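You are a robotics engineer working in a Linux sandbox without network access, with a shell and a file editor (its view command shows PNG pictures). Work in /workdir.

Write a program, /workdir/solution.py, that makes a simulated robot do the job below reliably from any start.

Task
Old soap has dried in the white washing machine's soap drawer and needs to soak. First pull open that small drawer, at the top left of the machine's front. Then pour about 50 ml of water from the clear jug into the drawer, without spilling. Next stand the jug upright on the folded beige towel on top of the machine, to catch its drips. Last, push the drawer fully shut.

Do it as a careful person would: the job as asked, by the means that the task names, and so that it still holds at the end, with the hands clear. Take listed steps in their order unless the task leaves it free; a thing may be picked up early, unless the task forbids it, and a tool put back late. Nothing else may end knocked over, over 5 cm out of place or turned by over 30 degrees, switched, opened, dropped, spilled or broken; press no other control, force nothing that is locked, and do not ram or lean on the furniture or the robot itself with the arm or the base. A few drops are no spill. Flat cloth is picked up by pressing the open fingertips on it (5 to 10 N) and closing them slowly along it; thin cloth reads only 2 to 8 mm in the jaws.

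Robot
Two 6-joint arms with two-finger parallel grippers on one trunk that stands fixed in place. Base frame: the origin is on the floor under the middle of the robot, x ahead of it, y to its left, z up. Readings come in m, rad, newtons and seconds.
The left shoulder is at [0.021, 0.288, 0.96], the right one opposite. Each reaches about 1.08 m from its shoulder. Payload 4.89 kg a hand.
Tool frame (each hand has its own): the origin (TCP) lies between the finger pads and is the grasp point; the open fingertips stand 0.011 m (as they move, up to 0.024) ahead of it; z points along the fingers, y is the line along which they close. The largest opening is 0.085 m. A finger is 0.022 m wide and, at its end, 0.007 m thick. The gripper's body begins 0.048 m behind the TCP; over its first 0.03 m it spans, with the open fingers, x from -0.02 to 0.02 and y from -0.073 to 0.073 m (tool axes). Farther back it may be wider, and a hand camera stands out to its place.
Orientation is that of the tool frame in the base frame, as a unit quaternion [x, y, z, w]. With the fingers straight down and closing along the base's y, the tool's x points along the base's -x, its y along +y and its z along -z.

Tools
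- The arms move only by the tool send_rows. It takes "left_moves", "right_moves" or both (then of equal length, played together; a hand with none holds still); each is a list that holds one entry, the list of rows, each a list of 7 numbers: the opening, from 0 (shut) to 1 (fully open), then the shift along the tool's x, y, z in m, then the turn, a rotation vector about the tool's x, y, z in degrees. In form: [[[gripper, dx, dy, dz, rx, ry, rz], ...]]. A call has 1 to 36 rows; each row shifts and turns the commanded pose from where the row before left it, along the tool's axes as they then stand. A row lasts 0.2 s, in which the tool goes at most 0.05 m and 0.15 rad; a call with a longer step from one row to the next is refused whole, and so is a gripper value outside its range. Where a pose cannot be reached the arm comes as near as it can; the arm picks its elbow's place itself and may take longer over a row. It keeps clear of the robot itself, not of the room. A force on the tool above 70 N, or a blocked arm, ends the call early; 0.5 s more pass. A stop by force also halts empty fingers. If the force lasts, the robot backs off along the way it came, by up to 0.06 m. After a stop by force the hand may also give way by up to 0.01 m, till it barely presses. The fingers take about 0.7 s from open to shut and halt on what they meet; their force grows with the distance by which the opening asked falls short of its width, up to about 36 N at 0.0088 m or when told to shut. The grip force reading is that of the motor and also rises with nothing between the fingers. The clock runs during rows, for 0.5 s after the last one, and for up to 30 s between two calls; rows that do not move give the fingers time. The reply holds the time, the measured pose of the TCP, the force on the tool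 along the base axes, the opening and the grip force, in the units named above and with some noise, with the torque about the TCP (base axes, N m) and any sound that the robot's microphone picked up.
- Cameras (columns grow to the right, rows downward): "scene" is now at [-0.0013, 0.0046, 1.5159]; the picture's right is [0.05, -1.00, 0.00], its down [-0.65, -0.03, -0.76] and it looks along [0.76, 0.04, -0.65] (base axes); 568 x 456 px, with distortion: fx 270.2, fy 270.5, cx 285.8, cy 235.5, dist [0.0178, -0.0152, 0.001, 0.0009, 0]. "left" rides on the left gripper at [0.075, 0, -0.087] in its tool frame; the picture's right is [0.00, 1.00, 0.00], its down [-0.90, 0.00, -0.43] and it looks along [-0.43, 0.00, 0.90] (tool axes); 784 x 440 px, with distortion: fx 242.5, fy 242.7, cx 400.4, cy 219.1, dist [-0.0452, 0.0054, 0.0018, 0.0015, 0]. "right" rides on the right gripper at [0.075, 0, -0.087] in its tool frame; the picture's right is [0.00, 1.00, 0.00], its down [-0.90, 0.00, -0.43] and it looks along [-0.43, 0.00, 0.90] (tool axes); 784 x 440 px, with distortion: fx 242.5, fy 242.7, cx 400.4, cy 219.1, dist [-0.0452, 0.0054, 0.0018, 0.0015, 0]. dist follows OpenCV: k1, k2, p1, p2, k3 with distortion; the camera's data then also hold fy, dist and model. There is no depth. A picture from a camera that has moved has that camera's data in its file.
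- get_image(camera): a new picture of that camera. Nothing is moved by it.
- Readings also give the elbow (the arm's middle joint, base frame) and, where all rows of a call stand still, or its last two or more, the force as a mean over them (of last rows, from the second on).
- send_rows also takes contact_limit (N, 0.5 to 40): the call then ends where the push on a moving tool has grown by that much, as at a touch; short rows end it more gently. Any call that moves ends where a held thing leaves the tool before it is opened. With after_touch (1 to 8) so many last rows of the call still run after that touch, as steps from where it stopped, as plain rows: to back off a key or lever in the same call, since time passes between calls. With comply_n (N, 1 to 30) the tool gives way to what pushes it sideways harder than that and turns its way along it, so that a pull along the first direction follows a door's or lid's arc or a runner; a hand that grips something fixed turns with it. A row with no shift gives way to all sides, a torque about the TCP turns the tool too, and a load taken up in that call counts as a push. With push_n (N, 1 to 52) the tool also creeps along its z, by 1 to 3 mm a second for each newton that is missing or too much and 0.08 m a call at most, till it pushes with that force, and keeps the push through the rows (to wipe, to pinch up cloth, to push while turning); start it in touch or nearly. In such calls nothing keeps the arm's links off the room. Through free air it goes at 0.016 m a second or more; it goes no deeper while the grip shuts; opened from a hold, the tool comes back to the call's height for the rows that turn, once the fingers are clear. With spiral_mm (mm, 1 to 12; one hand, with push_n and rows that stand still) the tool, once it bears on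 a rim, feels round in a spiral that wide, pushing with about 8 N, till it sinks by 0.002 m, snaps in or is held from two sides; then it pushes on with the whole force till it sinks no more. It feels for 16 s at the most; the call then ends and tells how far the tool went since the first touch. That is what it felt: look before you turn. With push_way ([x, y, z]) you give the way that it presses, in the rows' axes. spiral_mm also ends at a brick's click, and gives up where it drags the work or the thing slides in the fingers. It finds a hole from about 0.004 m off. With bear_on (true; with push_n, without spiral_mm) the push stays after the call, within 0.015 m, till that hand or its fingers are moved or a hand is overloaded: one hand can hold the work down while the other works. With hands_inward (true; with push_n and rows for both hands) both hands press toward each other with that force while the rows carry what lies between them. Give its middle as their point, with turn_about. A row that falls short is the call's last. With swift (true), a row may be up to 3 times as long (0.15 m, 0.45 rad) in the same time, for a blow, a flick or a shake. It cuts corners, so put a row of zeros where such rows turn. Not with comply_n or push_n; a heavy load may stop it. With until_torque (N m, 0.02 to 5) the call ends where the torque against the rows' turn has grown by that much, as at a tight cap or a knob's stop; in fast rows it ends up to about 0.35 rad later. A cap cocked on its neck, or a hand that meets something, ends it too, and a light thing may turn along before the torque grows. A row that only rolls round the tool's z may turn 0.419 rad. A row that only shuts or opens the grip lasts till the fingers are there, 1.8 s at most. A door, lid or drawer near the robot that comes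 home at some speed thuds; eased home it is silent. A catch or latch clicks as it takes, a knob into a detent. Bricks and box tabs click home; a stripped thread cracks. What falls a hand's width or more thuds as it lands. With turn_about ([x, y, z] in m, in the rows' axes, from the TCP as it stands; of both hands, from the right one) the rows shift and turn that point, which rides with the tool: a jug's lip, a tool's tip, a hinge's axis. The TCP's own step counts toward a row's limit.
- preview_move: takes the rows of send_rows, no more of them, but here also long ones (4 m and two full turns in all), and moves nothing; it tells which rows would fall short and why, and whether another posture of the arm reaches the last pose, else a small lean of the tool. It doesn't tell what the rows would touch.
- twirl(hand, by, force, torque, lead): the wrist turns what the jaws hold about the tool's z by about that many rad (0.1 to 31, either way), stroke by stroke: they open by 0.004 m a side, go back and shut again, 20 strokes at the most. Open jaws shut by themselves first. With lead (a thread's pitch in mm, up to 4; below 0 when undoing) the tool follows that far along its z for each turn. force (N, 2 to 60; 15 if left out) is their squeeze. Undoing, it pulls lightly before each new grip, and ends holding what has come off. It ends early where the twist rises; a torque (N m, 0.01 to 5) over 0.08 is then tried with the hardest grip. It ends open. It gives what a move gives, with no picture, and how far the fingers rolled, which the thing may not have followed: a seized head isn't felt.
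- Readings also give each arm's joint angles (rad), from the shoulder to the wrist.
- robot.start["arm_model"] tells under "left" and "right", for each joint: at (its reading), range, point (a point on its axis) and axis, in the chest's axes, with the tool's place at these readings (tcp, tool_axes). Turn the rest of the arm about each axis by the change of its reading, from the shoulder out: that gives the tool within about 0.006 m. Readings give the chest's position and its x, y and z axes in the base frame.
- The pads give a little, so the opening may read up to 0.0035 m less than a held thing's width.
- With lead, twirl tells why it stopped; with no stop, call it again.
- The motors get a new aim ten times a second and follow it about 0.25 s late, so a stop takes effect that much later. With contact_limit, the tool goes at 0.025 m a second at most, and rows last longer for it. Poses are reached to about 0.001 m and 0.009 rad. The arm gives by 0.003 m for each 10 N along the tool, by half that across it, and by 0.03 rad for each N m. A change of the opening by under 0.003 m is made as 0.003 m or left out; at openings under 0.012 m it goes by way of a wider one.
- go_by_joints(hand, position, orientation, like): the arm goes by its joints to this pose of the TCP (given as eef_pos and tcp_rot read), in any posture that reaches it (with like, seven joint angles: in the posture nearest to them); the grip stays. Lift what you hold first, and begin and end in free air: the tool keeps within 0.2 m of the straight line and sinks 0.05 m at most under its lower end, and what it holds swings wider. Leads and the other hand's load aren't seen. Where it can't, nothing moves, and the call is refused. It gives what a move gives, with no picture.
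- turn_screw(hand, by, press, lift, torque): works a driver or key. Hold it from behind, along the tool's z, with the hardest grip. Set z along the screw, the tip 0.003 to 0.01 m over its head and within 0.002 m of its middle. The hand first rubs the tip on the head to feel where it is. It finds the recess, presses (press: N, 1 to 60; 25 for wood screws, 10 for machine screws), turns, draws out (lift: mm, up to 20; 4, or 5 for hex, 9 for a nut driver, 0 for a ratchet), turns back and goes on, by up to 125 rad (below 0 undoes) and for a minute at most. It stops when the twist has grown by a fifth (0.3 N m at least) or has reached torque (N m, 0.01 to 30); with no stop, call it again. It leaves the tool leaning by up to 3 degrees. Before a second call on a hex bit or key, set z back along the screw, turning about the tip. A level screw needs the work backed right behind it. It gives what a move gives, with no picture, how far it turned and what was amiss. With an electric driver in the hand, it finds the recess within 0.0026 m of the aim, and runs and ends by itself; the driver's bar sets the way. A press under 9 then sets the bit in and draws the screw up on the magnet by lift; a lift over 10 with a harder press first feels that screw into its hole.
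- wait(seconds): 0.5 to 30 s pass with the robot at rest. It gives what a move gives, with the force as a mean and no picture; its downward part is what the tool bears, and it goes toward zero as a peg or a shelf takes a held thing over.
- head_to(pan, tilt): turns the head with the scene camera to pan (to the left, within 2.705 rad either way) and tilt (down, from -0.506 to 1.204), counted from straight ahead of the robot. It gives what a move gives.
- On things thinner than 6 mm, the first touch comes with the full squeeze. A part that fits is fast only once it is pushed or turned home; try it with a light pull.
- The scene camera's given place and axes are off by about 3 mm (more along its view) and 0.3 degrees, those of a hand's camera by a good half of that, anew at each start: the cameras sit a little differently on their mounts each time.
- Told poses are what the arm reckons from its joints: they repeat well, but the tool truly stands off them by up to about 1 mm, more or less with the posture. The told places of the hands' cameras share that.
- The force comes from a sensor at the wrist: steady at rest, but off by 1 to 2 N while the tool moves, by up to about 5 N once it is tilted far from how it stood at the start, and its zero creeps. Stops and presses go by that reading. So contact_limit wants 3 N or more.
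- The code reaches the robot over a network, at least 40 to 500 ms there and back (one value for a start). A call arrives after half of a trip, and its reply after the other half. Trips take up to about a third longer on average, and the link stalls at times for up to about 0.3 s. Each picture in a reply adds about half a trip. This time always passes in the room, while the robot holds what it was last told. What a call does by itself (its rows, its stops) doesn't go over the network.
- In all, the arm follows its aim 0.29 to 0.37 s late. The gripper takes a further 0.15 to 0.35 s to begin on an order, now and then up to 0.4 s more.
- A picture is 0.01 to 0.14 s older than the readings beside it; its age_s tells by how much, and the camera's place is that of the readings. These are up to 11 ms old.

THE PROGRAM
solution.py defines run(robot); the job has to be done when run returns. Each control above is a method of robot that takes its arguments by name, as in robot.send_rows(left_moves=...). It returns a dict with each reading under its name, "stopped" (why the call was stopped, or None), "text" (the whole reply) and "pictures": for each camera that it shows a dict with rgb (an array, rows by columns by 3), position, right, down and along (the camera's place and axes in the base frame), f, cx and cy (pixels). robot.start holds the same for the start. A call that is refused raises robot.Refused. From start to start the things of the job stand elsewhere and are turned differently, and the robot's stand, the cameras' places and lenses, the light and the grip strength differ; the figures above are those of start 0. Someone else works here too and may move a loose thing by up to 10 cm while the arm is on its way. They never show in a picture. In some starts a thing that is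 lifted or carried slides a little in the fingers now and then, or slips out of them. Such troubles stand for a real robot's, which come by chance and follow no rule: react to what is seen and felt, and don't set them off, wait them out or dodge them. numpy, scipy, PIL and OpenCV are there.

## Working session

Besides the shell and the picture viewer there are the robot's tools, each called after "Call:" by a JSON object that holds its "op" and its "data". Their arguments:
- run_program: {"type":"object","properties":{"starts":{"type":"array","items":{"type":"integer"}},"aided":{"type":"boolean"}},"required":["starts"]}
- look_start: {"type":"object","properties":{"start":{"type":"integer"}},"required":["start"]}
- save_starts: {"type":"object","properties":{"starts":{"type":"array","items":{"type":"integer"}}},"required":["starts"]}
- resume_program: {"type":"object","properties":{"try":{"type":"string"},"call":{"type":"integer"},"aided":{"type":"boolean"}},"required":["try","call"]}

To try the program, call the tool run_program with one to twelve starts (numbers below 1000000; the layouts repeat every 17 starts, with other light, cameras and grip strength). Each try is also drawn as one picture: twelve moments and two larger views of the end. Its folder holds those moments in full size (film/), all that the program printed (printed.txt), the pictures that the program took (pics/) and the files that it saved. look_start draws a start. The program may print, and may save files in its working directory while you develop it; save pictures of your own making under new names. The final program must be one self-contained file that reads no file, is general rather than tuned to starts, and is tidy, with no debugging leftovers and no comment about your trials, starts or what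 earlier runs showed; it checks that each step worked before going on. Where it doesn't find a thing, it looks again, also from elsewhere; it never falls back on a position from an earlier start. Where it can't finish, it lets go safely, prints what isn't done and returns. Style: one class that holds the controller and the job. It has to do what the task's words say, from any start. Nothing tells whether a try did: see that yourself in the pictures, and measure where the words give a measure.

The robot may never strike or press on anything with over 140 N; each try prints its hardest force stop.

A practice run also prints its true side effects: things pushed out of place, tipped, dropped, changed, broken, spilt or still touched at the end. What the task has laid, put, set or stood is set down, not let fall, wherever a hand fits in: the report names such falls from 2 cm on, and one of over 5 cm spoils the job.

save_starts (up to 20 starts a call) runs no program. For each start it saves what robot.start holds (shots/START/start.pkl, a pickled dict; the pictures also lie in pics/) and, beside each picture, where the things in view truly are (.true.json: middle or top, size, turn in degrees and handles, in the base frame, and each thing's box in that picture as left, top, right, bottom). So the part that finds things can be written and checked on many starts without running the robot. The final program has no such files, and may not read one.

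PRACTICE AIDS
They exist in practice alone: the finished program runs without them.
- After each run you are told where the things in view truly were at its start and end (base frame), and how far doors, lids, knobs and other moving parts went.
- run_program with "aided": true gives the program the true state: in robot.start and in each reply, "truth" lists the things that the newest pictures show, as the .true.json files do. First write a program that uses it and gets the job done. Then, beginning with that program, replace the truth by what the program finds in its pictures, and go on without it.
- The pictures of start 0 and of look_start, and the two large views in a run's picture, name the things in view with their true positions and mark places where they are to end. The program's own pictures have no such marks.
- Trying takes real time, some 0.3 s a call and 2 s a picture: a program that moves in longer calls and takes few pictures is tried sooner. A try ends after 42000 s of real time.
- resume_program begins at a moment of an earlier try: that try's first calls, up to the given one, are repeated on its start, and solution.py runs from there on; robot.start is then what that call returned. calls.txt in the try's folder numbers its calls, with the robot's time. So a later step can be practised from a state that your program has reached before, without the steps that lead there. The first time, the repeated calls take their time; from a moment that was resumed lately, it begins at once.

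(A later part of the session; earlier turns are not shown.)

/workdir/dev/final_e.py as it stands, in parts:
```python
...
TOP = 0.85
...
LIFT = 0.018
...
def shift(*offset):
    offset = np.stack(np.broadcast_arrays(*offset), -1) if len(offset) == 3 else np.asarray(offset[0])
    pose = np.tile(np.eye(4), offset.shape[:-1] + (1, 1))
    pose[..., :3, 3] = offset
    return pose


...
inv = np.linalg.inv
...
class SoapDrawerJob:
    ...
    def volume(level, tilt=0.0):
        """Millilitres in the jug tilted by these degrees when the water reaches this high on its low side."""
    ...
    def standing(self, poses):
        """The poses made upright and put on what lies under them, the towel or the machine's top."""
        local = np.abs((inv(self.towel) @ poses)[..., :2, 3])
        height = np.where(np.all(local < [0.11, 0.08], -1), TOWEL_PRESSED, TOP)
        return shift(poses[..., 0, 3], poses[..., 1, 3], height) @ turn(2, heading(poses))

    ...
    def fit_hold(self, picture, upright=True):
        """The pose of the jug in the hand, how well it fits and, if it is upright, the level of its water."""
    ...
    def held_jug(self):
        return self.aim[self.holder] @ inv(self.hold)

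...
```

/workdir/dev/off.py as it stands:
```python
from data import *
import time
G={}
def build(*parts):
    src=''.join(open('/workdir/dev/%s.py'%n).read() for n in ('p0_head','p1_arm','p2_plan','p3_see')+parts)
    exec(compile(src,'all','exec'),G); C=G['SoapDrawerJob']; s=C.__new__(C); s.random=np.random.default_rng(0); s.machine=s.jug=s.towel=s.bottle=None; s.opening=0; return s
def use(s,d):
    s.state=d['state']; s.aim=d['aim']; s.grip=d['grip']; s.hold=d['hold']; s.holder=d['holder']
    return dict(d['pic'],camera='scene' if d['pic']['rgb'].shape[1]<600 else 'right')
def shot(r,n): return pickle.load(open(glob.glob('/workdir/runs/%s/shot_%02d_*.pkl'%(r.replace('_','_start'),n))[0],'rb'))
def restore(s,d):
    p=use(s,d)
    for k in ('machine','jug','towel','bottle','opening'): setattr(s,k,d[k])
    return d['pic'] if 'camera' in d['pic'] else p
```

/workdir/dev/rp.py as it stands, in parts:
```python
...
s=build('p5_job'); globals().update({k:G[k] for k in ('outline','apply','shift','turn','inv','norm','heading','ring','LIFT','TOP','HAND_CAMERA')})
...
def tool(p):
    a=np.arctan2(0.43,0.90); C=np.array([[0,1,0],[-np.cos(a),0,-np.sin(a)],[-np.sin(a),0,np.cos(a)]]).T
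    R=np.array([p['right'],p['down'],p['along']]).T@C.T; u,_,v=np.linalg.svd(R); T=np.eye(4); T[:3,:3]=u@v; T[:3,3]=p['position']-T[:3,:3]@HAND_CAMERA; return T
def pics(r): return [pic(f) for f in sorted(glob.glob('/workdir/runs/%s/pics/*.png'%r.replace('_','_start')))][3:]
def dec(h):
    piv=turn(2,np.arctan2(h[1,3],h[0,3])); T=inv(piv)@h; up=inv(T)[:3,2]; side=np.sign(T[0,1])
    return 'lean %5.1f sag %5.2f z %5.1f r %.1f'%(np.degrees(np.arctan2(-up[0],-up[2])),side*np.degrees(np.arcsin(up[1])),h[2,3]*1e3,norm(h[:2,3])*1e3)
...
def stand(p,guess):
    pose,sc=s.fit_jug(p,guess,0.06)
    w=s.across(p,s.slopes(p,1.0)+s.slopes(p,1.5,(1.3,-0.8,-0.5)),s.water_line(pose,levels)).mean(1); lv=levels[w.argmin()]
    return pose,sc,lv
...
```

```bash
cd /workdir && diff <(cd dev; cat p0_head.py p1_arm.py p2_plan.py p3_see.py p5_job.py tail.py) solution.py && cp solution.py dev/final_e.py && python3 -c "import solution" && ls runs | tail -3 && sed -n '/def bring_over_drawer/,/def hover_over_towel/p' solution.py
```

```text
029_start72
029_start73
029_start74
    def bring_over_drawer(self):
        """Ends with the jug upright and firmly held over the drawer; gives the direction to pour in."""
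        def plan():
            self.swing, room = self.best_swing(self.hold)
            if room < 0.004 or not self.firmly_held():
                return None
            return self.carry_route("right", self.hold, self.held_jug(), self.pouring(self.hold, self.swing, 0))

        for _ in range(8):
            if not self.holder:
                self.pick_up(True)
            swing, room = self.best_swing(self.hold)
            miss = inv(self.held_jug()) @ self.pouring(self.hold, swing, 0) - np.eye(4)
            if room >= 0.004 and self.firmly_held() and norm(miss[:3, 3]) < 0.008 and norm(miss[:3, :3]) < 0.1:
                return swing
            if self.carry(plan) is None:
                self.put_aside()
        raise RuntimeError("the jug could not be brought over the drawer")

    def gauge(self):
        """Millilitres in the held jug, once three pictures agree on its level."""
        levels = []
        for _ in range(8):
            self.state = self.robot.wait(seconds=0.5)
            pose, score, level = self.fit_hold(self.look("right"))
            if score > 0.38:
                self.hold = inv(pose) @ self.aim["right"]
                levels.append(level)
            if len(levels) >= 3 and np.ptp(levels[-3:]) < 0.0007:
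                return self.volume(np.mean(levels[-3:]))
        if len(levels) < 3:
            raise RuntimeError("the water's level cannot be read")
        return self.volume(np.median(levels))

    def tip(self, swing, brimming, peak):
        """Tips the jug briefly to peak degrees and tells whether it got there.

        Just short of brimming it looks how the jug sags in the fingers, then lowers the lip so that nothing splashes.
        It breaks off if the fingers close further after that look, for then the jug has slid in them.
        """
        def eased(start, end, count):
            return start + (end - start) * (1 - np.cos(np.linspace(0, np.pi, count + 1)[1:])) / 2

        def path(tilts, gaps=WIDE_GAP):
            first, *poses = self.pouring(self.hold, swing, np.array(tilts), gaps) @ self.hold
            return np.array([*self.paced([self.aim["right"], first], 0.01, 0.05), *poses])

        pause = brimming - 8
        stopped = self.play("right", path(eased(0, pause, 22)), contact_limit=10)
        if not stopped:
            self.check_hold(upright=False)
            self.peak_sag = max(self.peak_sag, self.sag())
            peak += self.peak_sag - self.sag()
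            width = self.state["right_width"]
            stopped = self.slide("right", self.pouring(self.hold, swing, pause, NARROW_GAP) @ self.hold,
                                 stride=0.008, spin=0.03, eased=True, contact_limit=6)
            stopped = stopped or self.state["right_width"] < width - 0.00085
        if not stopped:
            tilts = [*eased(pause, peak, 7), *[peak] * 5, *eased(peak + 20, peak - 20, 14)[7:]]
            stopped = self.send("right", path(tilts, np.interp(range(len(tilts)), [12, 16], [NARROW_GAP, WIDE_GAP])))
        self.play("right", path(eased(np.degrees(np.arccos(min(self.held_jug()[2, 2], 1))), 0, 17)))
        if not self.hangs():
            self.release()
            raise RuntimeError("the jug slipped out of the fingers while it was tipped")
        return not stopped

    def pour(self):
        """Tips till the level has sunk by the dose. Too much cannot be undone, so a shortfall is believed in part.

        One that was read with the jug askew in the fingers is read again once it is gripped anew.
        """
        self.bring_over_drawer()
        left, tips = self.gauge(), 0
        self.full = self.full or left
        while self.full - left < DOSE - DOSE_SLACK:
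            if tips == 6:
                raise RuntimeError(f"only about {self.full - left:.0f} ml came out")
            before, peak, trusted = left, self.tilt_for(left, self.full - DOSE), self.firmly_held()
            swing = self.bring_over_drawer()
            tipped = trusted and self.tip(swing, self.brimming_tilt(before), peak)
            left, tips = self.gauge(), tips + 1
            if tipped:
                self.peak_sag += 0.55 * (peak - self.tilt_for(before, left))
        print(f"Poured about {self.full - left:.0f} ml.")

    # ---- The towel ----

    def hover_over_towel(self):
```

Call:
{"op": "run_program", "data": {"starts": [75,76,77,78,80,83]}}

```text
start 75: the program ran to its end; ended at 201 s after 104 calls; force stops 0; side effects: none; picture: runs/030_start75/film.png
truly, at the start (base frame, m): washing machine soap drawer middle [0.668, 0.16, 0.77], slid to 0.0 (shut 0.0, open 0.2); water jug middle [0.686, 0.114, 0.93], turned 134.0 degrees; folded hand towel middle [0.758, -0.212, 0.878], turned -73.0 degrees; aired towel middle [0.631, 0.76, 1.188], its own corners [[0.647, 0.627, 1.076], [0.628, 0.889, 1.079], [0.618, 0.883, 1.081], [0.64, 0.632, 1.084]], 7% lying open; microwave power dial middle [0.389, 0.715, 1.045], turned to 180.0 degrees (shut 0.0, open 180.0); microwave timer dial middle [0.389, 0.715, 0.948], turned to -0.0 degrees (shut 0.0, open 300.0)
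truly, at the end (base frame, m): washing machine soap drawer middle [0.668, 0.16, 0.77], slid to 0.0 (shut 0.0, open 0.2); water jug middle [0.734, -0.204, 0.974], turned -18.0 degrees; folded hand towel middle [0.758, -0.212, 0.872], turned -73.0 degrees; microwave power dial middle [0.389, 0.715, 1.045], turned to 180.0 degrees (shut 0.0, open 180.0); aired towel middle [0.631, 0.76, 1.188], its own corners [[0.647, 0.627, 1.076], [0.628, 0.889, 1.079], [0.618, 0.883, 1.081], [0.64, 0.632, 1.084]], 7% lying open; microwave timer dial middle [0.389, 0.715, 0.948], turned to -0.0 degrees (shut 0.0, open 300.0); microwave door middle [0.158, 0.718, 0.992], turned to 0.0 degrees (shut 0.0, open 100.0)
truly, parts that move: washing machine soap drawer slides from 0 (shut) to 200 (open) mm: 0 at the start, 0 to 180.7 on the way, 0 at the end; microwave power dial turns from 0 (shut) to 180 (open) degrees: 180 at the start, 180 to 180 on the way, 180 at the end; microwave timer dial turns from 0 (shut) to 300 (open) degrees: -0 at the start, -0 to -0 on the way, -0 at the end; microwave door turns from 0 (shut) to 100 (open) degrees: 0 at the start, 0 to 0 on the way, 0 at the end; washing machine start button slides from 0 (shut) to 2 (open) mm: -0 at the start, -0 to -0 on the way, -0 at the end; washing machine power button slides from 0 (shut) to 2 (open) mm: -0 at the start, -0 to -0 on the way, -0 at the end; washing machine program dial turns from 0 (shut) to 315 (open) degrees: -0 at the start, -0 to -0 on the way, -0 at the end; washing machine door turns from 0 (shut) to 130 (open) degrees: 0 at the start, 0 to 0 on the way, 0 at the end
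Poured about 56 ml.

start 76: the program ran to its end; ended at 223 s after 112 calls; force stops 0; side effects: none; picture: runs/030_start76/film.png
truly, at the start (base frame, m): washing machine soap drawer middle [0.771, 0.107, 0.77], slid to 0.0 (shut 0.0, open 0.2); water jug middle [0.804, 0.102, 0.93], turned -41.0 degrees; folded hand towel middle [0.793, -0.217, 0.878], turned 53.0 degrees
truly, at the end (base frame, m): washing machine soap drawer middle [0.771, 0.107, 0.77], slid to 0.0 (shut 0.0, open 0.2); water jug middle [0.808, -0.205, 0.973], turned -135.0 degrees; folded hand towel middle [0.793, -0.217, 0.871], turned 53.0 degrees; microwave door middle [0.382, 0.756, 0.992], turned to 0.0 degrees (shut 0.0, open 100.0); microwave power dial middle [0.608, 0.706, 1.045], turned to 180.0 degrees (shut 0.0, open 180.0); microwave timer dial middle [0.608, 0.706, 0.948], turned to -0.0 degrees (shut 0.0, open 300.0)
truly, parts that move: washing machine soap drawer slides from 0 (shut) to 200 (open) mm: 0 at the start, 0 to 181.1 on the way, 0 at the end; microwave door turns from 0 (shut) to 100 (open) degrees: 0 at the start, 0 to 0 on the way, 0 at the end; microwave power dial turns from 0 (shut) to 180 (open) degrees: 180 at the start, 180 to 180 on the way, 180 at the end; microwave timer dial turns from 0 (shut) to 300 (open) degrees: -0 at the start, -0 to -0 on the way, -0 at the end; washing machine start button slides from 0 (shut) to 2 (open) mm: -0 at the start, -0 to -0 on the way, -0 at the end; washing machine power button slides from 0 (shut) to 2 (open) mm: -0 at the start, -0 to -0 on the way, -0 at the end; washing machine program dial turns from 0 (shut) to 315 (open) degrees: -0 at the start, -0 to -0 on the way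, -0 at the end; washing machine door turns from 0 (shut) to 130 (open) degrees: 0 at the start, 0 to 0 on the way, 0 at the end
Poured about 43 ml.

start 77: the program ran to its end; ended at 225 s after 101 calls; force stops 0; side effects: none; picture: runs/030_start77/film.png
truly, at the start (base frame, m): washing machine soap drawer middle [0.746, 0.077, 0.77], slid to 0.0 (shut 0.0, open 0.2); water jug middle [0.847, 0.068, 0.93], turned 18.0 degrees; folded hand towel middle [0.829, -0.175, 0.878], turned 150.0 degrees; microwave power dial middle [0.572, 0.674, 1.045], turned to 180.0 degrees (shut 0.0, open 180.0)
truly, at the end (base frame, m): washing machine soap drawer middle [0.746, 0.077, 0.77], slid to 0.0 (shut 0.0, open 0.2); water jug middle [0.8, -0.182, 0.976], turned -3.0 degrees; folded hand towel middle [0.829, -0.175, 0.873], turned 150.0 degrees; microwave door middle [0.346, 0.719, 0.992], turned to 0.0 degrees (shut 0.0, open 100.0); microwave power dial middle [0.572, 0.674, 1.045], turned to 180.0 degrees (shut 0.0, open 180.0); microwave timer dial middle [0.572, 0.674, 0.948], turned to -0.0 degrees (shut 0.0, open 300.0)
truly, parts that move: washing machine soap drawer slides from 0 (shut) to 200 (open) mm: 0 at the start, 0 to 180.6 on the way, 0 at the end; microwave power dial turns from 0 (shut) to 180 (open) degrees: 180 at the start, 180 to 180 on the way, 180 at the end; microwave door turns from 0 (shut) to 100 (open) degrees: 0 at the start, 0 to 0 on the way, 0 at the end; microwave timer dial turns from 0 (shut) to 300 (open) degrees: -0 at the start, -0 to -0 on the way, -0 at the end; washing machine power button slides from 0 (shut) to 2 (open) mm: -0 at the start, -0 to -0 on the way, -0 at the end; washing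 machine start button slides from 0 (shut) to 2 (open) mm: -0 at the start, -0 to -0 on the way, -0 at the end; washing machine program dial turns from 0 (shut) to 315 (open) degrees: -0 at the start, -0 to -0 on the way, -0 at the end; washing machine door turns from 0 (shut) to 130 (open) degrees: 0 at the start, 0 to 0 on the way, 0 at the end
Poured about 50 ml.

start 78: the program ran to its end; ended at 299 s after 137 calls; force stops 0; side effects: none; picture: runs/030_start78/film.png
truly, at the start (base frame, m): washing machine soap drawer middle [0.723, 0.119, 0.77], slid to 0.0 (shut 0.0, open 0.2); water jug middle [0.857, 0.03, 0.93], turned 1.0 degrees; folded hand towel middle [0.778, -0.237, 0.878], turned -114.0 degrees; washing machine power button middle [0.654, -0.22, 0.76], slid to -0.0 (shut 0.0, open 0.002); washing machine program dial middle [0.64, -0.065, 0.776], turned to -0.0 degrees (shut 0.0, open 315.0); washing machine start button middle [0.659, -0.325, 0.76], slid to -0.0 (shut 0.0, open 0.002)
truly, at the end (base frame, m): washing machine soap drawer middle [0.723, 0.119, 0.77], slid to 0.0 (shut 0.0, open 0.2); water jug middle [0.755, -0.235, 0.974], turned -8.0 degrees; folded hand towel middle [0.778, -0.237, 0.872], turned -114.0 degrees; microwave power dial middle [0.479, 0.69, 1.045], turned to 180.0 degrees (shut 0.0, open 180.0); microwave door middle [0.249, 0.708, 0.992], turned to 0.0 degrees (shut 0.0, open 100.0); microwave timer dial middle [0.479, 0.69, 0.948], turned to -0.0 degrees (shut 0.0, open 300.0); aired towel middle [0.723, 0.719, 1.188], its own corners [[0.731, 0.586, 1.076], [0.728, 0.848, 1.079], [0.719, 0.843, 1.081], [0.725, 0.592, 1.084]], 7% lying open
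truly, parts that move: washing machine soap drawer slides from 0 (shut) to 200 (open) mm: 0 at the start, 0 to 181.1 on the way, 0 at the end; washing machine power button slides from 0 (shut) to 2 (open) mm: -0 at the start, -0 to -0 on the way, -0 at the end; washing machine program dial turns from 0 (shut) to 315 (open) degrees: -0 at the start, -0 to -0 on the way, -0 at the end; washing machine start button slides from 0 (shut) to 2 (open) mm: -0 at the start, -0 to -0 on the way, -0 at the end; microwave power dial turns from 0 (shut) to 180 (open) degrees: 180 at the start, 180 to 180 on the way, 180 at the end; microwave door turns from 0 (shut) to 100 (open) degrees: 0 at the start, 0 to 0 on the way, 0 at the end; microwave timer dial turns from 0 (shut) to 300 (open) degrees: -0 at the start, -0 to -0 on the way, -0 at the end; washing machine door turns from 0 (shut) to 130 (open) degrees: 0 at the start, 0 to 0 on the way, 0 at the end
Poured about 49 ml.

start 80: the program ran to its end; ended at 267 s after 131 calls; force stops 0; side effects: none; picture: runs/030_start80/film.png
truly, at the start (base frame, m): washing machine soap drawer middle [0.837, 0.133, 0.77], slid to 0.0 (shut 0.0, open 0.2); water jug middle [0.955, 0.102, 0.93], turned 64.0 degrees; folded hand towel middle [0.907, -0.181, 0.878], turned -7.0 degrees; microwave power dial middle [0.559, 0.689, 1.045], turned to 180.0 degrees (shut 0.0, open 180.0)
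truly, at the end (base frame, m): washing machine soap drawer middle [0.837, 0.133, 0.77], slid to 0.0 (shut 0.0, open 0.2); water jug middle [0.881, -0.172, 0.973], turned 2.0 degrees; folded hand towel middle [0.907, -0.181, 0.872], turned -7.0 degrees; microwave door middle [0.327, 0.693, 0.992], turned to 0.0 degrees (shut 0.0, open 100.0); microwave power dial middle [0.559, 0.689, 1.045], turned to 180.0 degrees (shut 0.0, open 180.0); microwave timer dial middle [0.559, 0.689, 0.948], turned to -0.0 degrees (shut 0.0, open 300.0)
truly, parts that move: washing machine soap drawer slides from 0 (shut) to 200 (open) mm: 0 at the start, 0 to 179.9 on the way, 0 at the end; microwave power dial turns from 0 (shut) to 180 (open) degrees: 180 at the start, 180 to 180 on the way, 180 at the end; microwave door turns from 0 (shut) to 100 (open) degrees: 0 at the start, 0 to 0 on the way, 0 at the end; microwave timer dial turns from 0 (shut) to 300 (open) degrees: -0 at the start, -0 to -0 on the way, -0 at the end; washing machine start button slides from 0 (shut) to 2 (open) mm: -0 at the start, -0 to -0 on the way, -0 at the end; washing machine power button slides from 0 (shut) to 2 (open) mm: -0 at the start, -0 to -0 on the way, -0 at the end; washing machine program dial turns from 0 (shut) to 315 (open) degrees: -0 at the start, -0 to -0 on the way, -0 at the end; washing machine door turns from 0 (shut) to 130 (open) degrees: 0 at the start, 0 to 0 on the way, 0 at the end
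Poured about 43 ml.

start 83: the program ran to its end; ended at 211 s after 102 calls; force stops 0; side effects: none; picture: runs/030_start83/film.png
truly, at the start (base frame, m): washing machine soap drawer middle [0.673, 0.181, 0.77], slid to 0.0 (shut 0.0, open 0.2); water jug middle [0.775, 0.051, 0.93], turned -146.0 degrees; folded hand towel middle [0.75, -0.169, 0.878], turned -177.0 degrees; washing machine power button middle [0.609, -0.158, 0.76], slid to -0.0 (shut 0.0, open 0.002); washing machine start button middle [0.614, -0.263, 0.76], slid to -0.0 (shut 0.0, open 0.002); washing machine program dial middle [0.592, -0.004, 0.776], turned to -0.0 degrees (shut 0.0, open 315.0)
truly, at the end (base frame, m): washing machine soap drawer middle [0.673, 0.181, 0.77], slid to 0.0 (shut 0.0, open 0.2); water jug middle [0.769, -0.155, 0.973], turned -153.0 degrees; folded hand towel middle [0.75, -0.169, 0.871], turned -177.0 degrees; microwave timer dial middle [0.422, 0.749, 0.948], turned to -0.0 degrees (shut 0.0, open 300.0); aired towel middle [0.666, 0.782, 1.188], its own corners [[0.675, 0.648, 1.076], [0.669, 0.911, 1.079], [0.659, 0.905, 1.081], [0.669, 0.654, 1.084]], 7% lying open; microwave door middle [0.191, 0.764, 0.992], turned to 0.0 degrees (shut 0.0, open 100.0)
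truly, parts that move: washing machine soap drawer slides from 0 (shut) to 200 (open) mm: 0 at the start, 0 to 181.3 on the way, 0 at the end; washing machine power button slides from 0 (shut) to 2 (open) mm: -0 at the start, -0 to -0 on the way, -0 at the end; washing machine start button slides from 0 (shut) to 2 (open) mm: -0 at the start, -0 to -0 on the way, -0 at the end; washing machine program dial turns from 0 (shut) to 315 (open) degrees: -0 at the start, -0 to -0 on the way, -0 at the end; microwave timer dial turns from 0 (shut) to 300 (open) degrees: -0 at the start, -0 to -0 on the way, -0 at the end; microwave door turns from 0 (shut) to 100 (open) degrees: 0 at the start, 0 to 0 on the way, 0 at the end; tumble dryer water tank slides from 0 (shut) to 200 (open) mm: 0 at the start, 0 to 0 on the way, 0 at the end; washing machine door turns from 0 (shut) to 130 (open) degrees: 0 at the start, 0 to 0 on the way, 0 at the end
Poured about 48 ml.
```

```bash
cd /workdir; for s in 76 78 80; do echo "== $s"; awk '{printf "%s%s ", ($4=="get_image"?"P":($4=="wait"?"w":"m")), int($2)}' runs/030_start$s/calls.txt | cut -c100-; echo; done
cd dev; cat > rp7.py <<'EOF'
from rp import *
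D=eval(sys.argv[1])
for run,(towel,end) in D.items():
    P=pics(run); R=[p for p in P if p['camera']=='right']; s.towel=shift(*towel,TOP)
    shut=[p['rgb'][300:330,372:385].max(2).mean()<75 and p['rgb'][300:330,416:428].max(2).mean()<60 for p in R]
    last=max(i for i in range(len(R)-3) if not shut[i] and not shut[i-1] and shut[i+1]); first=last+1
    T=tool(R[last]); guess=shift(*T[:2,3],TOP)
    pose,sc,lv=stand(R[last],guess); o=[]
    for p in R[last-3:last-1]:
        q,sc,lv=stand(p,s.standing(pose)); o.append(s.volume(lv))
    s.holder='right'; s.hold=inv(shift(0,0,LIFT)@s.standing(pose))@tool(R[first]); t=[]
    for p in R[first:-3]:
        s.aim={'right':tool(p)}; up=s.held_jug()[2,2]>0.9
        pose,sc,lv=s.fit_hold(p,up); s.hold=inv(pose)@s.aim['right']; d=dec(s.hold).split()
        t.append('%s/%.0f/%.0f'%('%.0f'%s.volume(lv) if up else 'TIP',float(d[1]),float(d[5])))
    a=[s.volume(stand(p,shift(*end,TOP))[2]) for p in R[-3:-1]]
    print(run,'standing',np.round(o),np.round(a),'dose %.0f'%(np.mean(o)-np.mean(a)),'\n   ml/lean/z',*t,flush=True)
EOF
export OMP_NUM_THREADS=1
(python3 rp7.py "{'030_75':((0.758,-0.212),(0.734,-0.204)),'030_76':((0.793,-0.217),(0.808,-0.205)),'030_77':((0.829,-0.175),(0.8,-0.182))}" > /tmp/a.txt 2>&1 & python3 rp7.py "{'030_78':((0.778,-0.237),(0.755,-0.235)),'030_80':((0.907,-0.181),(0.881,-0.172)),'030_83':((0.75,-0.169),(0.769,-0.155))}" > /tmp/b.txt 2>&1; wait); cat /tmp/a.txt /tmp/b.txt
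cd /workdir; cat > dev/ends.py <<'EOF'
import cv2,numpy as np,glob,sys
ims=[]
for d in sorted(glob.glob('/workdir/runs/%s_*'%sys.argv[1])):
    f=sorted(glob.glob(d+'/pics/*_right.png'))[-1]
    im=cv2.imread(f)[:,60:580].copy(); cv2.putText(im,d.split('start')[-1],(5,22),0,0.8,(0,255,255),2); ims.append(im)
cv2.imwrite('/tmp/f.png',np.vstack([np.hstack(ims[:3]),np.hstack(ims[3:])]))
EOF
python3 dev/ends.py 030
```

```text
== 76
m51 P51 m53 P54 m56 P56 m60 P60 m62 m65 P65 m66 w67 m69 m71 w72 P72 m77 m82 w83 P83 w85 P85 w87 P87 w89 P90 m95 m100 P100 m102 m107 m111 w112 w113 P113 w116 P116 w118 P118 m123 m128 P128 m131 m136 m140 w141 w142 P142 w144 P144 w147 P147 m152 m156 m160 m164 m168 w170 P170 P171 w172 m175 w176 m177 w178 m181 m182 m185 P185 m187 P188 m192 P192 m195 m199 m200 m205 m209 m212 m213 m215 m217 P217 m220 m222 

== 78
m59 P59 m63 P63 m65 P66 m68 P69 m70 m74 P74 m76 w77 m80 m82 w83 w84 m87 m88 m90 P91 m93 P94 m97 P97 m99 m102 P103 m104 w106 m108 m110 w111 P112 m117 m121 m126 m130 w132 P132 w134 P135 w137 P138 w140 P140 m145 m149 m153 P153 m156 m161 m165 w167 w168 P168 w171 P171 w173 P174 m179 m182 m186 P187 m190 m195 m199 w200 w202 P202 w205 P205 w207 P208 m213 m218 m223 m227 m233 w234 P234 P236 m238 w239 P239 P241 w243 m245 w247 m248 w249 m252 m254 m256 P256 m260 P260 m265 P265 m269 m272 m274 m278 m283 m287 m288 m290 m292 P292 m295 m298 

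== 80
m54 P54 m56 P57 m59 P59 m63 m67 m70 m73 P73 m74 m77 P78 m79 w80 m82 m84 w85 P86 m90 m94 w95 P95 w97 m100 w101 m102 w103 m106 m108 m113 m117 m121 P121 m124 P124 m128 P128 m129 m133 P133 m134 w135 m138 m140 w141 P141 m145 m149 w150 P151 w153 P153 w155 P155 w158 P158 m162 m165 m169 P169 m172 m177 m181 w182 w184 P184 w186 P186 w188 P189 m193 m198 m201 m206 m210 w211 P212 P213 w214 m217 w218 m219 w220 m223 m224 m226 P226 m229 P230 m235 P235 m239 m242 m244 m248 m252 m256 m257 m259 m260 P261 m264 m267 

030_75 standing [439. 497.] [434. 441.] dose 31 
   ml/lean/z 489/14/208 188/14/231 486/15/230 745/8/246 745/8/246 525/10/242 754/10/242 TIP/11/243 811/10/252 812/10/252 808/13/254 344/13/243
030_76 standing [568. 579.] [524. 528.] dose 48 
   ml/lean/z 567/14/138 569/14/137 570/14/137 570/14/137 569/14/137 TIP/14/137 532/13/138 532/13/138 532/13/138 TIP/13/138 527/13/138 527/13/138 526/13/138 518/12/137
030_77 standing [452. 449.] [399. 410.] dose 46 
   ml/lean/z 441/24/138 446/24/138 445/24/138 445/24/138 445/24/138 TIP/24/138 394/23/138 396/23/138 396/23/138 401/23/138
030_78 standing [427. 429.] [373. 382.] dose 51 
   ml/lean/z 485/24/136 425/24/135 425/24/135 428/24/136 427/24/136 TIP/24/136 386/23/136 386/23/136 385/23/136 TIP/23/137 374/21/135 377/21/135 376/21/135 375/21/135 375/21/135
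030_80 standing [488. 490.] [442. 443.] dose 46 
   ml/lean/z 479/13/136 481/13/137 481/13/137 482/13/137 481/13/137 TIP/13/137 439/13/136 439/13/136 438/13/136 436/13/136
030_83 standing [567. 571.] [509. 517.] dose 55 
   ml/lean/z 557/10/139 559/10/140 559/10/140 559/10/140 559/10/140 TIP/9/139 495/8/142 511/9/140 511/9/140 512/9/140 499/8/139
```

View /tmp/f.png

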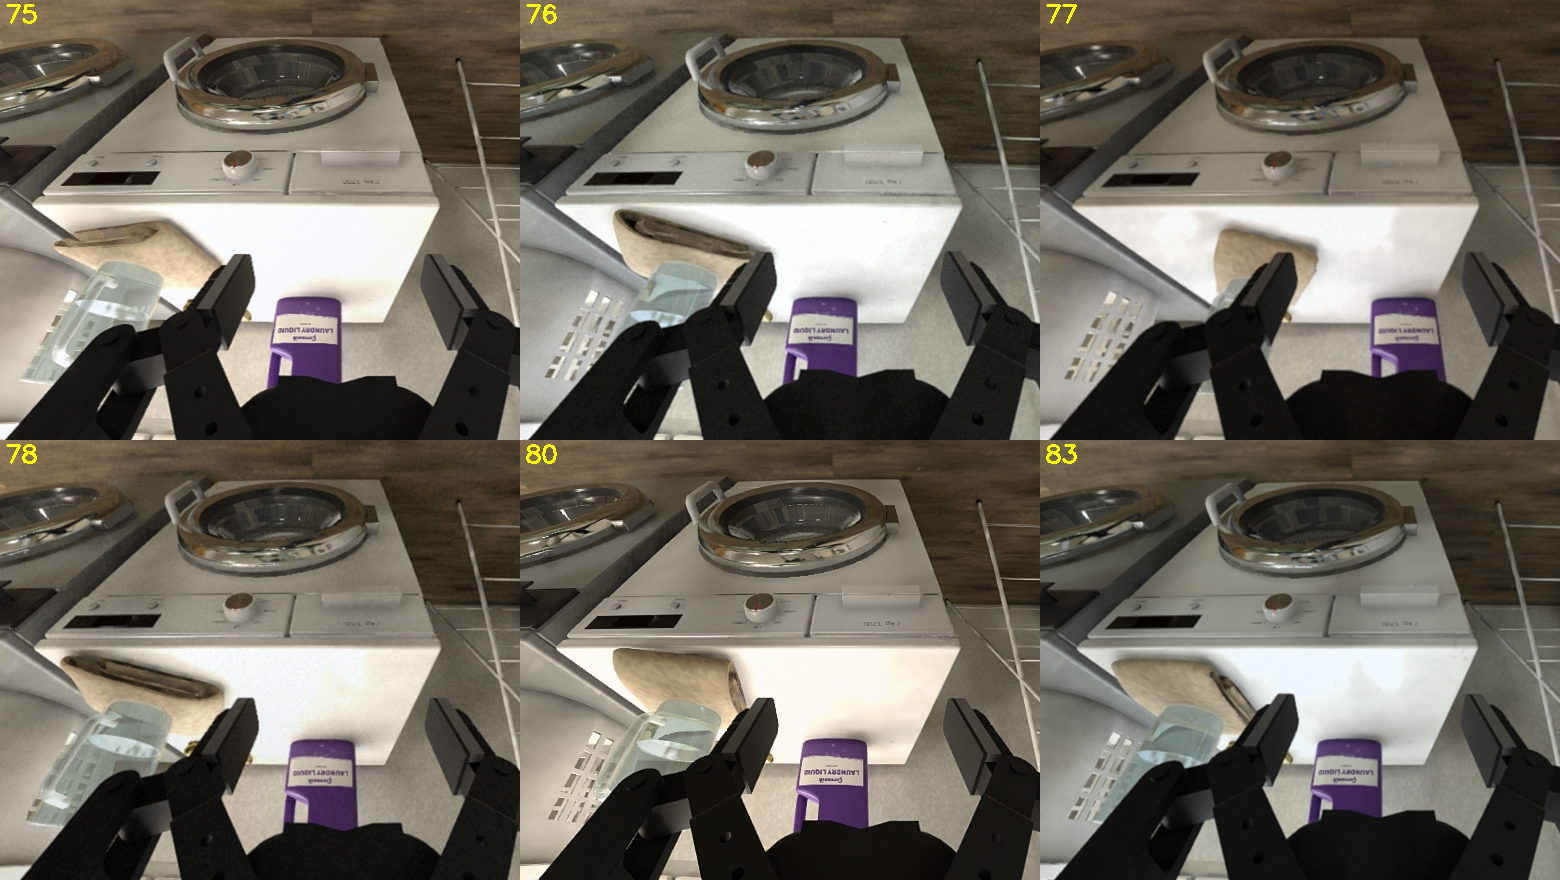

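```bash
cd /workdir/dev; OMP_NUM_THREADS=1 python3 rp6.py "{'030_75':((0.686,0.114),(0.758,-0.212),(0.734,-0.204))}" 030_75; cd /workdir; python3 - <<'EOF'
import cv2,numpy as np,glob
rows=[]
for s,sl in ((78,slice(4,13)),(75,slice(4,7))):
    for f in sorted(glob.glob('runs/030_start%d/pics/*_right.png'%s))[1:][sl]:
        im=cv2.resize(cv2.imread(f)[:360,150:600],(375,300),interpolation=cv2.INTER_AREA); cv2.putText(im,'%d/%s'%(s,f.split('/')[-1][:3]),(3,18),0,0.6,(0,255,255),2); rows.append(im)
cv2.imwrite('/tmp/f.png',np.vstack([np.hstack(rows[i:i+4]) for i in (0,4,8)]))
EOF
```

```text
== 030_75
 before ['495(0.77)', '495(0.81)']
  56 0.76 485 ml lean  13.6 sag -1.61 z 136.1 r 50.3 
  62 0.55 489 ml lean  13.4 sag -1.59 z 136.9 r 51.2 
  65 0.55 489 ml lean  13.4 sag -1.59 z 136.6 r 50.9 
  67 0.56 489 ml lean  13.4 sag -1.56 z 136.9 r 51.2 
  69 0.55 490 ml lean  13.4 sag -1.59 z 137.0 r 51.3 
  75 0.65 pause  lean  13.2 sag -0.35 z 136.6 r 50.9 
  83 0.56 433 ml lean   7.7 sag -0.90 z 140.3 r 51.8 
  85 0.59 433 ml lean   7.7 sag -0.97 z 140.3 r 51.8 
  87 0.59 434 ml lean   7.7 sag -0.96 z 140.3 r 51.8 
  97 0.56 439 ml lean   8.0 sag -1.01 z 139.8 r 51.0 
 after ['433(0.70)', '441(0.71)']
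```

View /tmp/f.png

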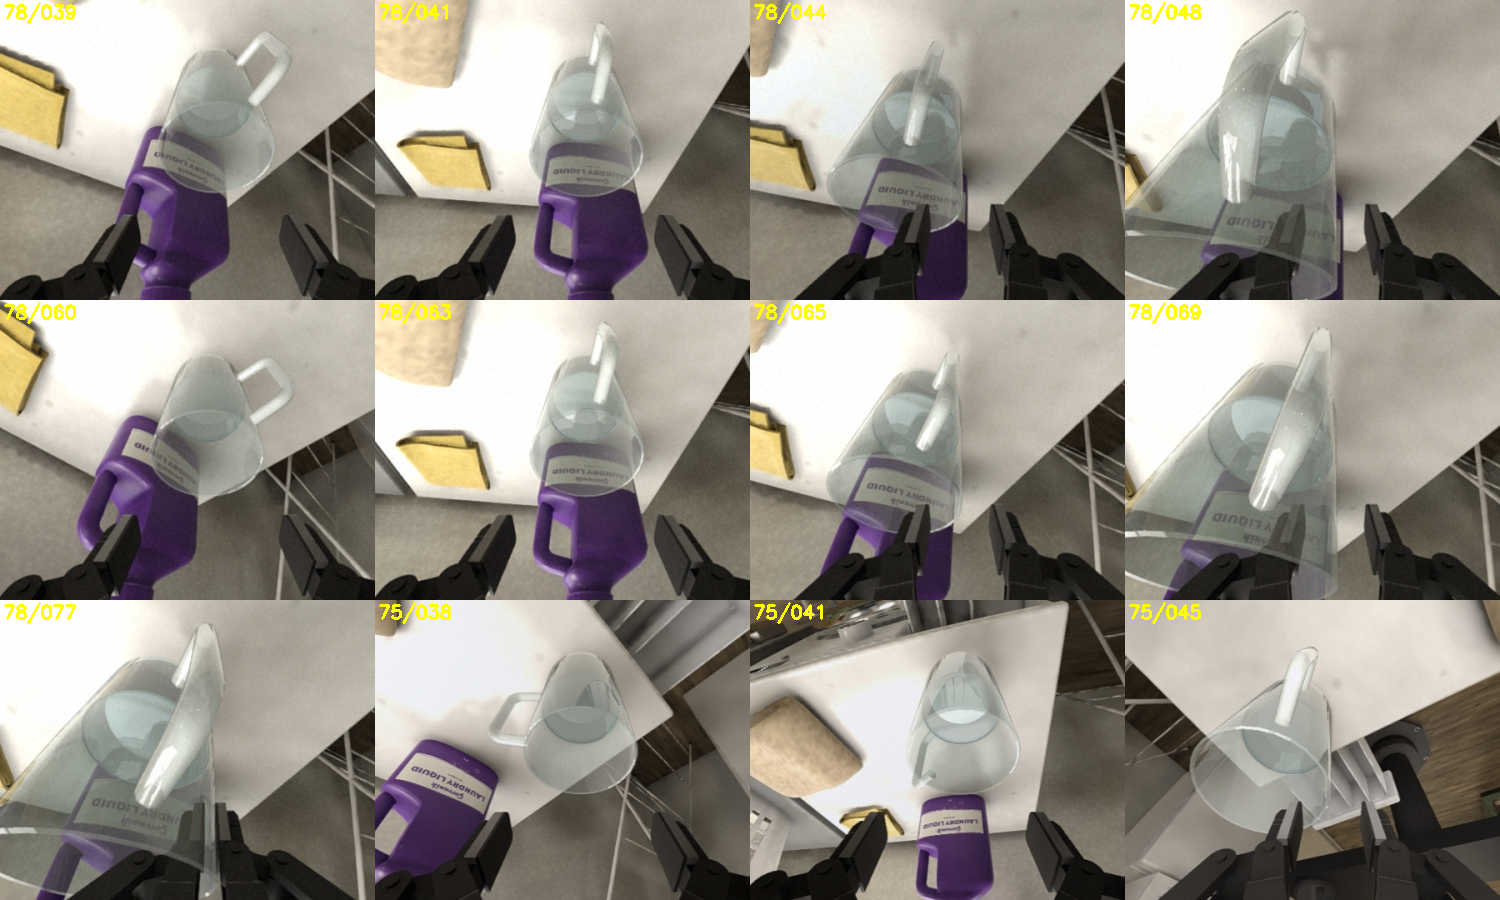

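Call:
{"op": "run_program", "data": {"starts": [81,82,84,85,86,96]}}

```text
start 81: the program ran to its end; ended at 242 s after 121 calls; force stops 0; side effects: none; picture: runs/031_start81/film.png
truly, at the start (base frame, m): washing machine soap drawer middle [0.715, 0.084, 0.77], slid to 0.0 (shut 0.0, open 0.2); water jug middle [0.737, 0.13, 0.93], turned 15.0 degrees; folded hand towel middle [0.815, -0.165, 0.878], turned -104.0 degrees; washing machine program dial middle [0.621, -0.096, 0.776], turned to -0.0 degrees (shut 0.0, open 315.0); washing machine power button middle [0.627, -0.251, 0.76], slid to -0.0 (shut 0.0, open 0.002); washing machine start button middle [0.626, -0.356, 0.76], slid to -0.0 (shut 0.0, open 0.002); microwave power dial middle [0.503, 0.668, 1.045], turned to 180.0 degrees (shut 0.0, open 180.0)
truly, at the end (base frame, m): washing machine soap drawer middle [0.715, 0.084, 0.77], slid to 0.0 (shut 0.0, open 0.2); water jug middle [0.795, -0.16, 0.974], turned -25.0 degrees; folded hand towel middle [0.815, -0.165, 0.872], turned -104.0 degrees; microwave power dial middle [0.503, 0.668, 1.045], turned to 180.0 degrees (shut 0.0, open 180.0); microwave door middle [0.274, 0.698, 0.992], turned to 0.0 degrees (shut 0.0, open 100.0); microwave timer dial middle [0.503, 0.668, 0.948], turned to -0.0 degrees (shut 0.0, open 300.0); aired towel middle [0.748, 0.683, 1.188], its own corners [[0.749, 0.549, 1.076], [0.761, 0.812, 1.079], [0.751, 0.807, 1.081], [0.743, 0.555, 1.084]], 7% lying open
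truly, parts that move: washing machine soap drawer slides from 0 (shut) to 200 (open) mm: 0 at the start, 0 to 180.4 on the way, 0 at the end; washing machine program dial turns from 0 (shut) to 315 (open) degrees: -0 at the start, -0 to -0 on the way, -0 at the end; washing machine power button slides from 0 (shut) to 2 (open) mm: -0 at the start, -0 to -0 on the way, -0 at the end; washing machine start button slides from 0 (shut) to 2 (open) mm: -0 at the start, -0 to -0 on the way, -0 at the end; microwave power dial turns from 0 (shut) to 180 (open) degrees: 180 at the start, 180 to 180 on the way, 180 at the end; microwave door turns from 0 (shut) to 100 (open) degrees: 0 at the start, 0 to 0 on the way, 0 at the end; microwave timer dial turns from 0 (shut) to 300 (open) degrees: -0 at the start, -0 to -0 on the way, -0 at the end; washing machine door turns from 0 (shut) to 130 (open) degrees: 0 at the start, 0 to 0 on the way, -0 at the end
Poured about 45 ml.

start 82: the program ran to its end; ended at 271 s after 120 calls; force stops 0; side effects: none; picture: runs/031_start82/film.png
truly, at the start (base frame, m): washing machine soap drawer middle [0.726, 0.156, 0.77], slid to 0.0 (shut 0.0, open 0.2); water jug middle [0.74, 0.142, 0.93], turned -167.0 degrees; folded hand towel middle [0.805, -0.083, 0.878], turned -172.0 degrees; washing machine program dial middle [0.643, -0.029, 0.776], turned to -0.0 degrees (shut 0.0, open 315.0)
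truly, at the end (base frame, m): washing machine soap drawer middle [0.726, 0.156, 0.77], slid to -0.0 (shut 0.0, open 0.2); water jug middle [0.825, -0.07, 0.975], turned -141.0 degrees; folded hand towel middle [0.805, -0.083, 0.873], turned -172.0 degrees; microwave door middle [0.247, 0.741, 0.992], turned to 0.0 degrees (shut 0.0, open 100.0); microwave timer dial middle [0.478, 0.725, 0.948], turned to -0.0 degrees (shut 0.0, open 300.0); aired towel middle [0.721, 0.756, 1.188], its own corners [[0.73, 0.623, 1.076], [0.726, 0.885, 1.079], [0.716, 0.88, 1.081], [0.724, 0.628, 1.084]], 7% lying open
truly, parts that move: washing machine soap drawer slides from 0 (shut) to 200 (open) mm: 0 at the start, 0 to 180.9 on the way, -0 at the end; washing machine program dial turns from 0 (shut) to 315 (open) degrees: -0 at the start, -0 to -0 on the way, -0 at the end; microwave door turns from 0 (shut) to 100 (open) degrees: 0 at the start, 0 to 0 on the way, 0 at the end; microwave timer dial turns from 0 (shut) to 300 (open) degrees: -0 at the start, -0 to -0 on the way, -0 at the end; washing machine start button slides from 0 (shut) to 2 (open) mm: -0 at the start, -0 to -0 on the way, -0 at the end; washing machine power button slides from 0 (shut) to 2 (open) mm: -0 at the start, -0 to -0 on the way, -0 at the end; washing machine door turns from 0 (shut) to 130 (open) degrees: 0 at the start, 0 to 0 on the way, 0 at the end; microwave power dial turns from 0 (shut) to 180 (open) degrees: 180 at the start, 180 to 180 on the way, 180 at the end
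Poured about 76 ml.

start 84: the program ran to its end; ended at 212 s after 101 calls; force stops 0; side effects: none; picture: runs/031_start84/film.png
truly, at the start (base frame, m): washing machine soap drawer middle [0.726, 0.157, 0.77], slid to 0.0 (shut 0.0, open 0.2); water jug middle [0.814, 0.149, 0.93], turned 43.0 degrees; folded hand towel middle [0.81, -0.144, 0.878], turned 122.0 degrees; microwave power dial middle [0.46, 0.718, 1.045], turned to 180.0 degrees (shut 0.0, open 180.0); washing machine power button middle [0.67, -0.185, 0.76], slid to -0.0 (shut 0.0, open 0.002); washing machine program dial middle [0.65, -0.031, 0.776], turned to -0.0 degrees (shut 0.0, open 315.0); washing machine start button middle [0.679, -0.289, 0.76], slid to -0.0 (shut 0.0, open 0.002); microwave timer dial middle [0.46, 0.718, 0.948], turned to -0.0 degrees (shut 0.0, open 300.0); aired towel middle [0.703, 0.756, 1.188], its own corners [[0.715, 0.623, 1.076], [0.703, 0.886, 1.079], [0.693, 0.88, 1.081], [0.709, 0.629, 1.084]], 7% lying open
truly, at the end (base frame, m): washing machine soap drawer middle [0.726, 0.157, 0.77], slid to -0.0 (shut 0.0, open 0.2); water jug middle [0.792, -0.145, 0.974], turned -13.0 degrees; folded hand towel middle [0.81, -0.144, 0.872], turned 122.0 degrees; microwave power dial middle [0.46, 0.718, 1.045], turned to 180.0 degrees (shut 0.0, open 180.0); microwave door middle [0.229, 0.727, 0.992], turned to 0.0 degrees (shut 0.0, open 100.0); microwave timer dial middle [0.46, 0.718, 0.948], turned to -0.0 degrees (shut 0.0, open 300.0); aired towel middle [0.703, 0.756, 1.188], its own corners [[0.715, 0.623, 1.076], [0.703, 0.886, 1.079], [0.693, 0.88, 1.081], [0.709, 0.629, 1.084]], 7% lying open
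truly, parts that move: washing machine soap drawer slides from 0 (shut) to 200 (open) mm: 0 at the start, 0 to 180.8 on the way, -0 at the end; microwave power dial turns from 0 (shut) to 180 (open) degrees: 180 at the start, 180 to 180 on the way, 180 at the end; washing machine power button slides from 0 (shut) to 2 (open) mm: -0 at the start, -0 to -0 on the way, -0 at the end; washing machine program dial turns from 0 (shut) to 315 (open) degrees: -0 at the start, -0 to -0 on the way, -0 at the end; washing machine start button slides from 0 (shut) to 2 (open) mm: -0 at the start, -0 to -0 on the way, -0 at the end; microwave timer dial turns from 0 (shut) to 300 (open) degrees: -0 at the start, -0 to -0 on the way, -0 at the end; microwave door turns from 0 (shut) to 100 (open) degrees: 0 at the start, 0 to 0 on the way, 0 at the end; washing machine door turns from 0 (shut) to 130 (open) degrees: 0 at the start, 0 to 0 on the way, 0 at the end
Poured about 48 ml.

start 85: the program ran to its end; ended at 209 s after 104 calls; force stops 0; side effects: none; picture: runs/031_start85/film.png
truly, at the start (base frame, m): washing machine soap drawer middle [0.687, 0.063, 0.77], slid to 0.0 (shut 0.0, open 0.2); water jug middle [0.739, 0.032, 0.93], turned -85.0 degrees; folded hand towel middle [0.75, -0.25, 0.878], turned -150.0 degrees; microwave power dial middle [0.517, 0.66, 1.045], turned to 180.0 degrees (shut 0.0, open 180.0)
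truly, at the end (base frame, m): washing machine soap drawer middle [0.687, 0.063, 0.77], slid to 0.0 (shut 0.0, open 0.2); water jug middle [0.776, -0.24, 0.975], turned -159.0 degrees; folded hand towel middle [0.75, -0.25, 0.873], turned -150.0 degrees; microwave power dial middle [0.517, 0.66, 1.045], turned to 180.0 degrees (shut 0.0, open 180.0); microwave door middle [0.291, 0.707, 0.992], turned to 0.0 degrees (shut 0.0, open 100.0); microwave timer dial middle [0.517, 0.66, 0.948], turned to -0.0 degrees (shut 0.0, open 300.0); aired towel middle [0.763, 0.658, 1.188], its own corners [[0.753, 0.525, 1.076], [0.784, 0.786, 1.079], [0.774, 0.781, 1.081], [0.748, 0.531, 1.084]], 7% lying open
truly, parts that move: washing machine soap drawer slides from 0 (shut) to 200 (open) mm: 0 at the start, 0 to 180.7 on the way, 0 at the end; microwave power dial turns from 0 (shut) to 180 (open) degrees: 180 at the start, 180 to 180 on the way, 180 at the end; microwave door turns from 0 (shut) to 100 (open) degrees: 0 at the start, 0 to 0 on the way, 0 at the end; microwave timer dial turns from 0 (shut) to 300 (open) degrees: -0 at the start, -0 to -0 on the way, -0 at the end; washing machine power button slides from 0 (shut) to 2 (open) mm: -0 at the start, -0 to -0 on the way, -0 at the end; washing machine start button slides from 0 (shut) to 2 (open) mm: -0 at the start, -0 to -0 on the way, -0 at the end; washing machine program dial turns from 0 (shut) to 315 (open) degrees: -0 at the start, -0 to -0 on the way, -0 at the end; washing machine door turns from 0 (shut) to 130 (open) degrees: 0 at the start, 0 to 0 on the way, 0 at the end
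Poured about 44 ml.

start 86: the program ran to its end; ended at 194 s after 100 calls; force stops 0; side effects: none; picture: runs/031_start86/film.png
truly, at the start (base frame, m): washing machine soap drawer middle [0.685, 0.151, 0.77], slid to 0.0 (shut 0.0, open 0.2); water jug middle [0.794, 0.14, 0.93], turned -81.0 degrees; folded hand towel middle [0.786, -0.084, 0.878], turned 22.0 degrees; washing machine power button middle [0.641, -0.192, 0.76], slid to -0.0 (shut 0.0, open 0.002); washing machine program dial middle [0.615, -0.039, 0.776], turned to -0.0 degrees (shut 0.0, open 315.0); lid middle [0.973, 0.207, 1.116], turned -83.0 degrees; washing machine start button middle [0.653, -0.296, 0.76], slid to -0.0 (shut 0.0, open 0.002)
truly, at the end (base frame, m): washing machine soap drawer middle [0.685, 0.151, 0.77], slid to 0.0 (shut 0.0, open 0.2); water jug middle [0.786, -0.072, 0.975], turned -135.0 degrees; folded hand towel middle [0.786, -0.084, 0.872], turned 22.0 degrees; aired towel middle [0.641, 0.75, 1.188], its own corners [[0.658, 0.617, 1.076], [0.636, 0.879, 1.079], [0.627, 0.873, 1.081], [0.651, 0.622, 1.084]], 7% lying open; microwave timer dial middle [0.4, 0.702, 0.948], turned to -0.0 degrees (shut 0.0, open 300.0); microwave door middle [0.168, 0.703, 0.992], turned to 0.0 degrees (shut 0.0, open 100.0)
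truly, parts that move: washing machine soap drawer slides from 0 (shut) to 200 (open) mm: 0 at the start, 0 to 180.5 on the way, 0 at the end; washing machine power button slides from 0 (shut) to 2 (open) mm: -0 at the start, -0 to -0 on the way, -0 at the end; washing machine program dial turns from 0 (shut) to 315 (open) degrees: -0 at the start, -0 to -0 on the way, -0 at the end; washing machine start button slides from 0 (shut) to 2 (open) mm: -0 at the start, -0 to -0 on the way, -0 at the end; microwave power dial turns from 0 (shut) to 180 (open) degrees: 180 at the start, 180 to 180 on the way, 180 at the end; microwave timer dial turns from 0 (shut) to 300 (open) degrees: -0 at the start, -0 to -0 on the way, -0 at the end; microwave door turns from 0 (shut) to 100 (open) degrees: 0 at the start, 0 to 0 on the way, 0 at the end; washing machine door turns from 0 (shut) to 130 (open) degrees: 0 at the start, 0 to 0 on the way, 0 at the end
Poured about 56 ml.

start 96: the program ran to its end; ended at 741 s after 395 calls; force stops 0; side effects: spilled 146 ml or g; water jug was dropped, not set down; something was spilt; picture: runs/031_start96/film.png
truly, at the start (base frame, m): washing machine soap drawer middle [0.734, 0.032, 0.77], slid to 0.0 (shut 0.0, open 0.2); water jug middle [0.834, 0.076, 0.93], turned 2.0 degrees; folded hand towel middle [0.748, -0.3, 0.878], turned 83.0 degrees; washing machine power button middle [0.624, -0.296, 0.76], slid to -0.0 (shut 0.0, open 0.002); washing machine program dial middle [0.628, -0.141, 0.776], turned to -0.0 degrees (shut 0.0, open 315.0); microwave power dial middle [0.562, 0.629, 1.045], turned to 180.0 degrees (shut 0.0, open 180.0); washing machine start button middle [0.615, -0.4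, 0.76], slid to -0.0 (shut 0.0, open 0.002); microwave timer dial middle [0.562, 0.629, 0.948], turned to -0.0 degrees (shut 0.0, open 300.0)
truly, at the end (base frame, m): washing machine soap drawer middle [0.554, 0.047, 0.77], slid to 0.1805 (shut 0.0, open 0.2); water jug middle [0.438, -0.612, 0.091], turned 179.0 degrees; folded hand towel middle [0.748, -0.3, 0.878], turned 83.0 degrees; microwave door middle [0.335, 0.675, 0.992], turned to 0.0 degrees (shut 0.0, open 100.0); microwave power dial middle [0.562, 0.629, 1.045], turned to 180.0 degrees (shut 0.0, open 180.0); microwave timer dial middle [0.562, 0.629, 0.948], turned to -0.0 degrees (shut 0.0, open 300.0)
truly, parts that move: washing machine soap drawer slides from 0 (shut) to 200 (open) mm: 0 at the start, 0 to 180.5 on the way, 180.5 at the end; washing machine power button slides from 0 (shut) to 2 (open) mm: -0 at the start, -0 to -0 on the way, -0 at the end; washing machine program dial turns from 0 (shut) to 315 (open) degrees: -0 at the start, -0 to -0 on the way, -0 at the end; microwave power dial turns from 0 (shut) to 180 (open) degrees: 180 at the start, 180 to 180 on the way, 180 at the end; washing machine start button slides from 0 (shut) to 2 (open) mm: -0 at the start, -0 to -0 on the way, -0 at the end; microwave timer dial turns from 0 (shut) to 300 (open) degrees: -0 at the start, -0 to -0 on the way, -0 at the end; microwave door turns from 0 (shut) to 100 (open) degrees: 0 at the start, 0 to 0 on the way, 0 at the end; washing machine door turns from 0 (shut) to 130 (open) degrees: 0 at the start, 0 to 0 on the way, 0 at the end
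Poured about 54 ml.
Trouble in standing the jug on the towel: the jug does not come to stand on the towel.
Trouble in standing the jug on the towel: the jug is not to be seen standing on the machine.
Not done: standing the jug on the towel, shutting the drawer.
```

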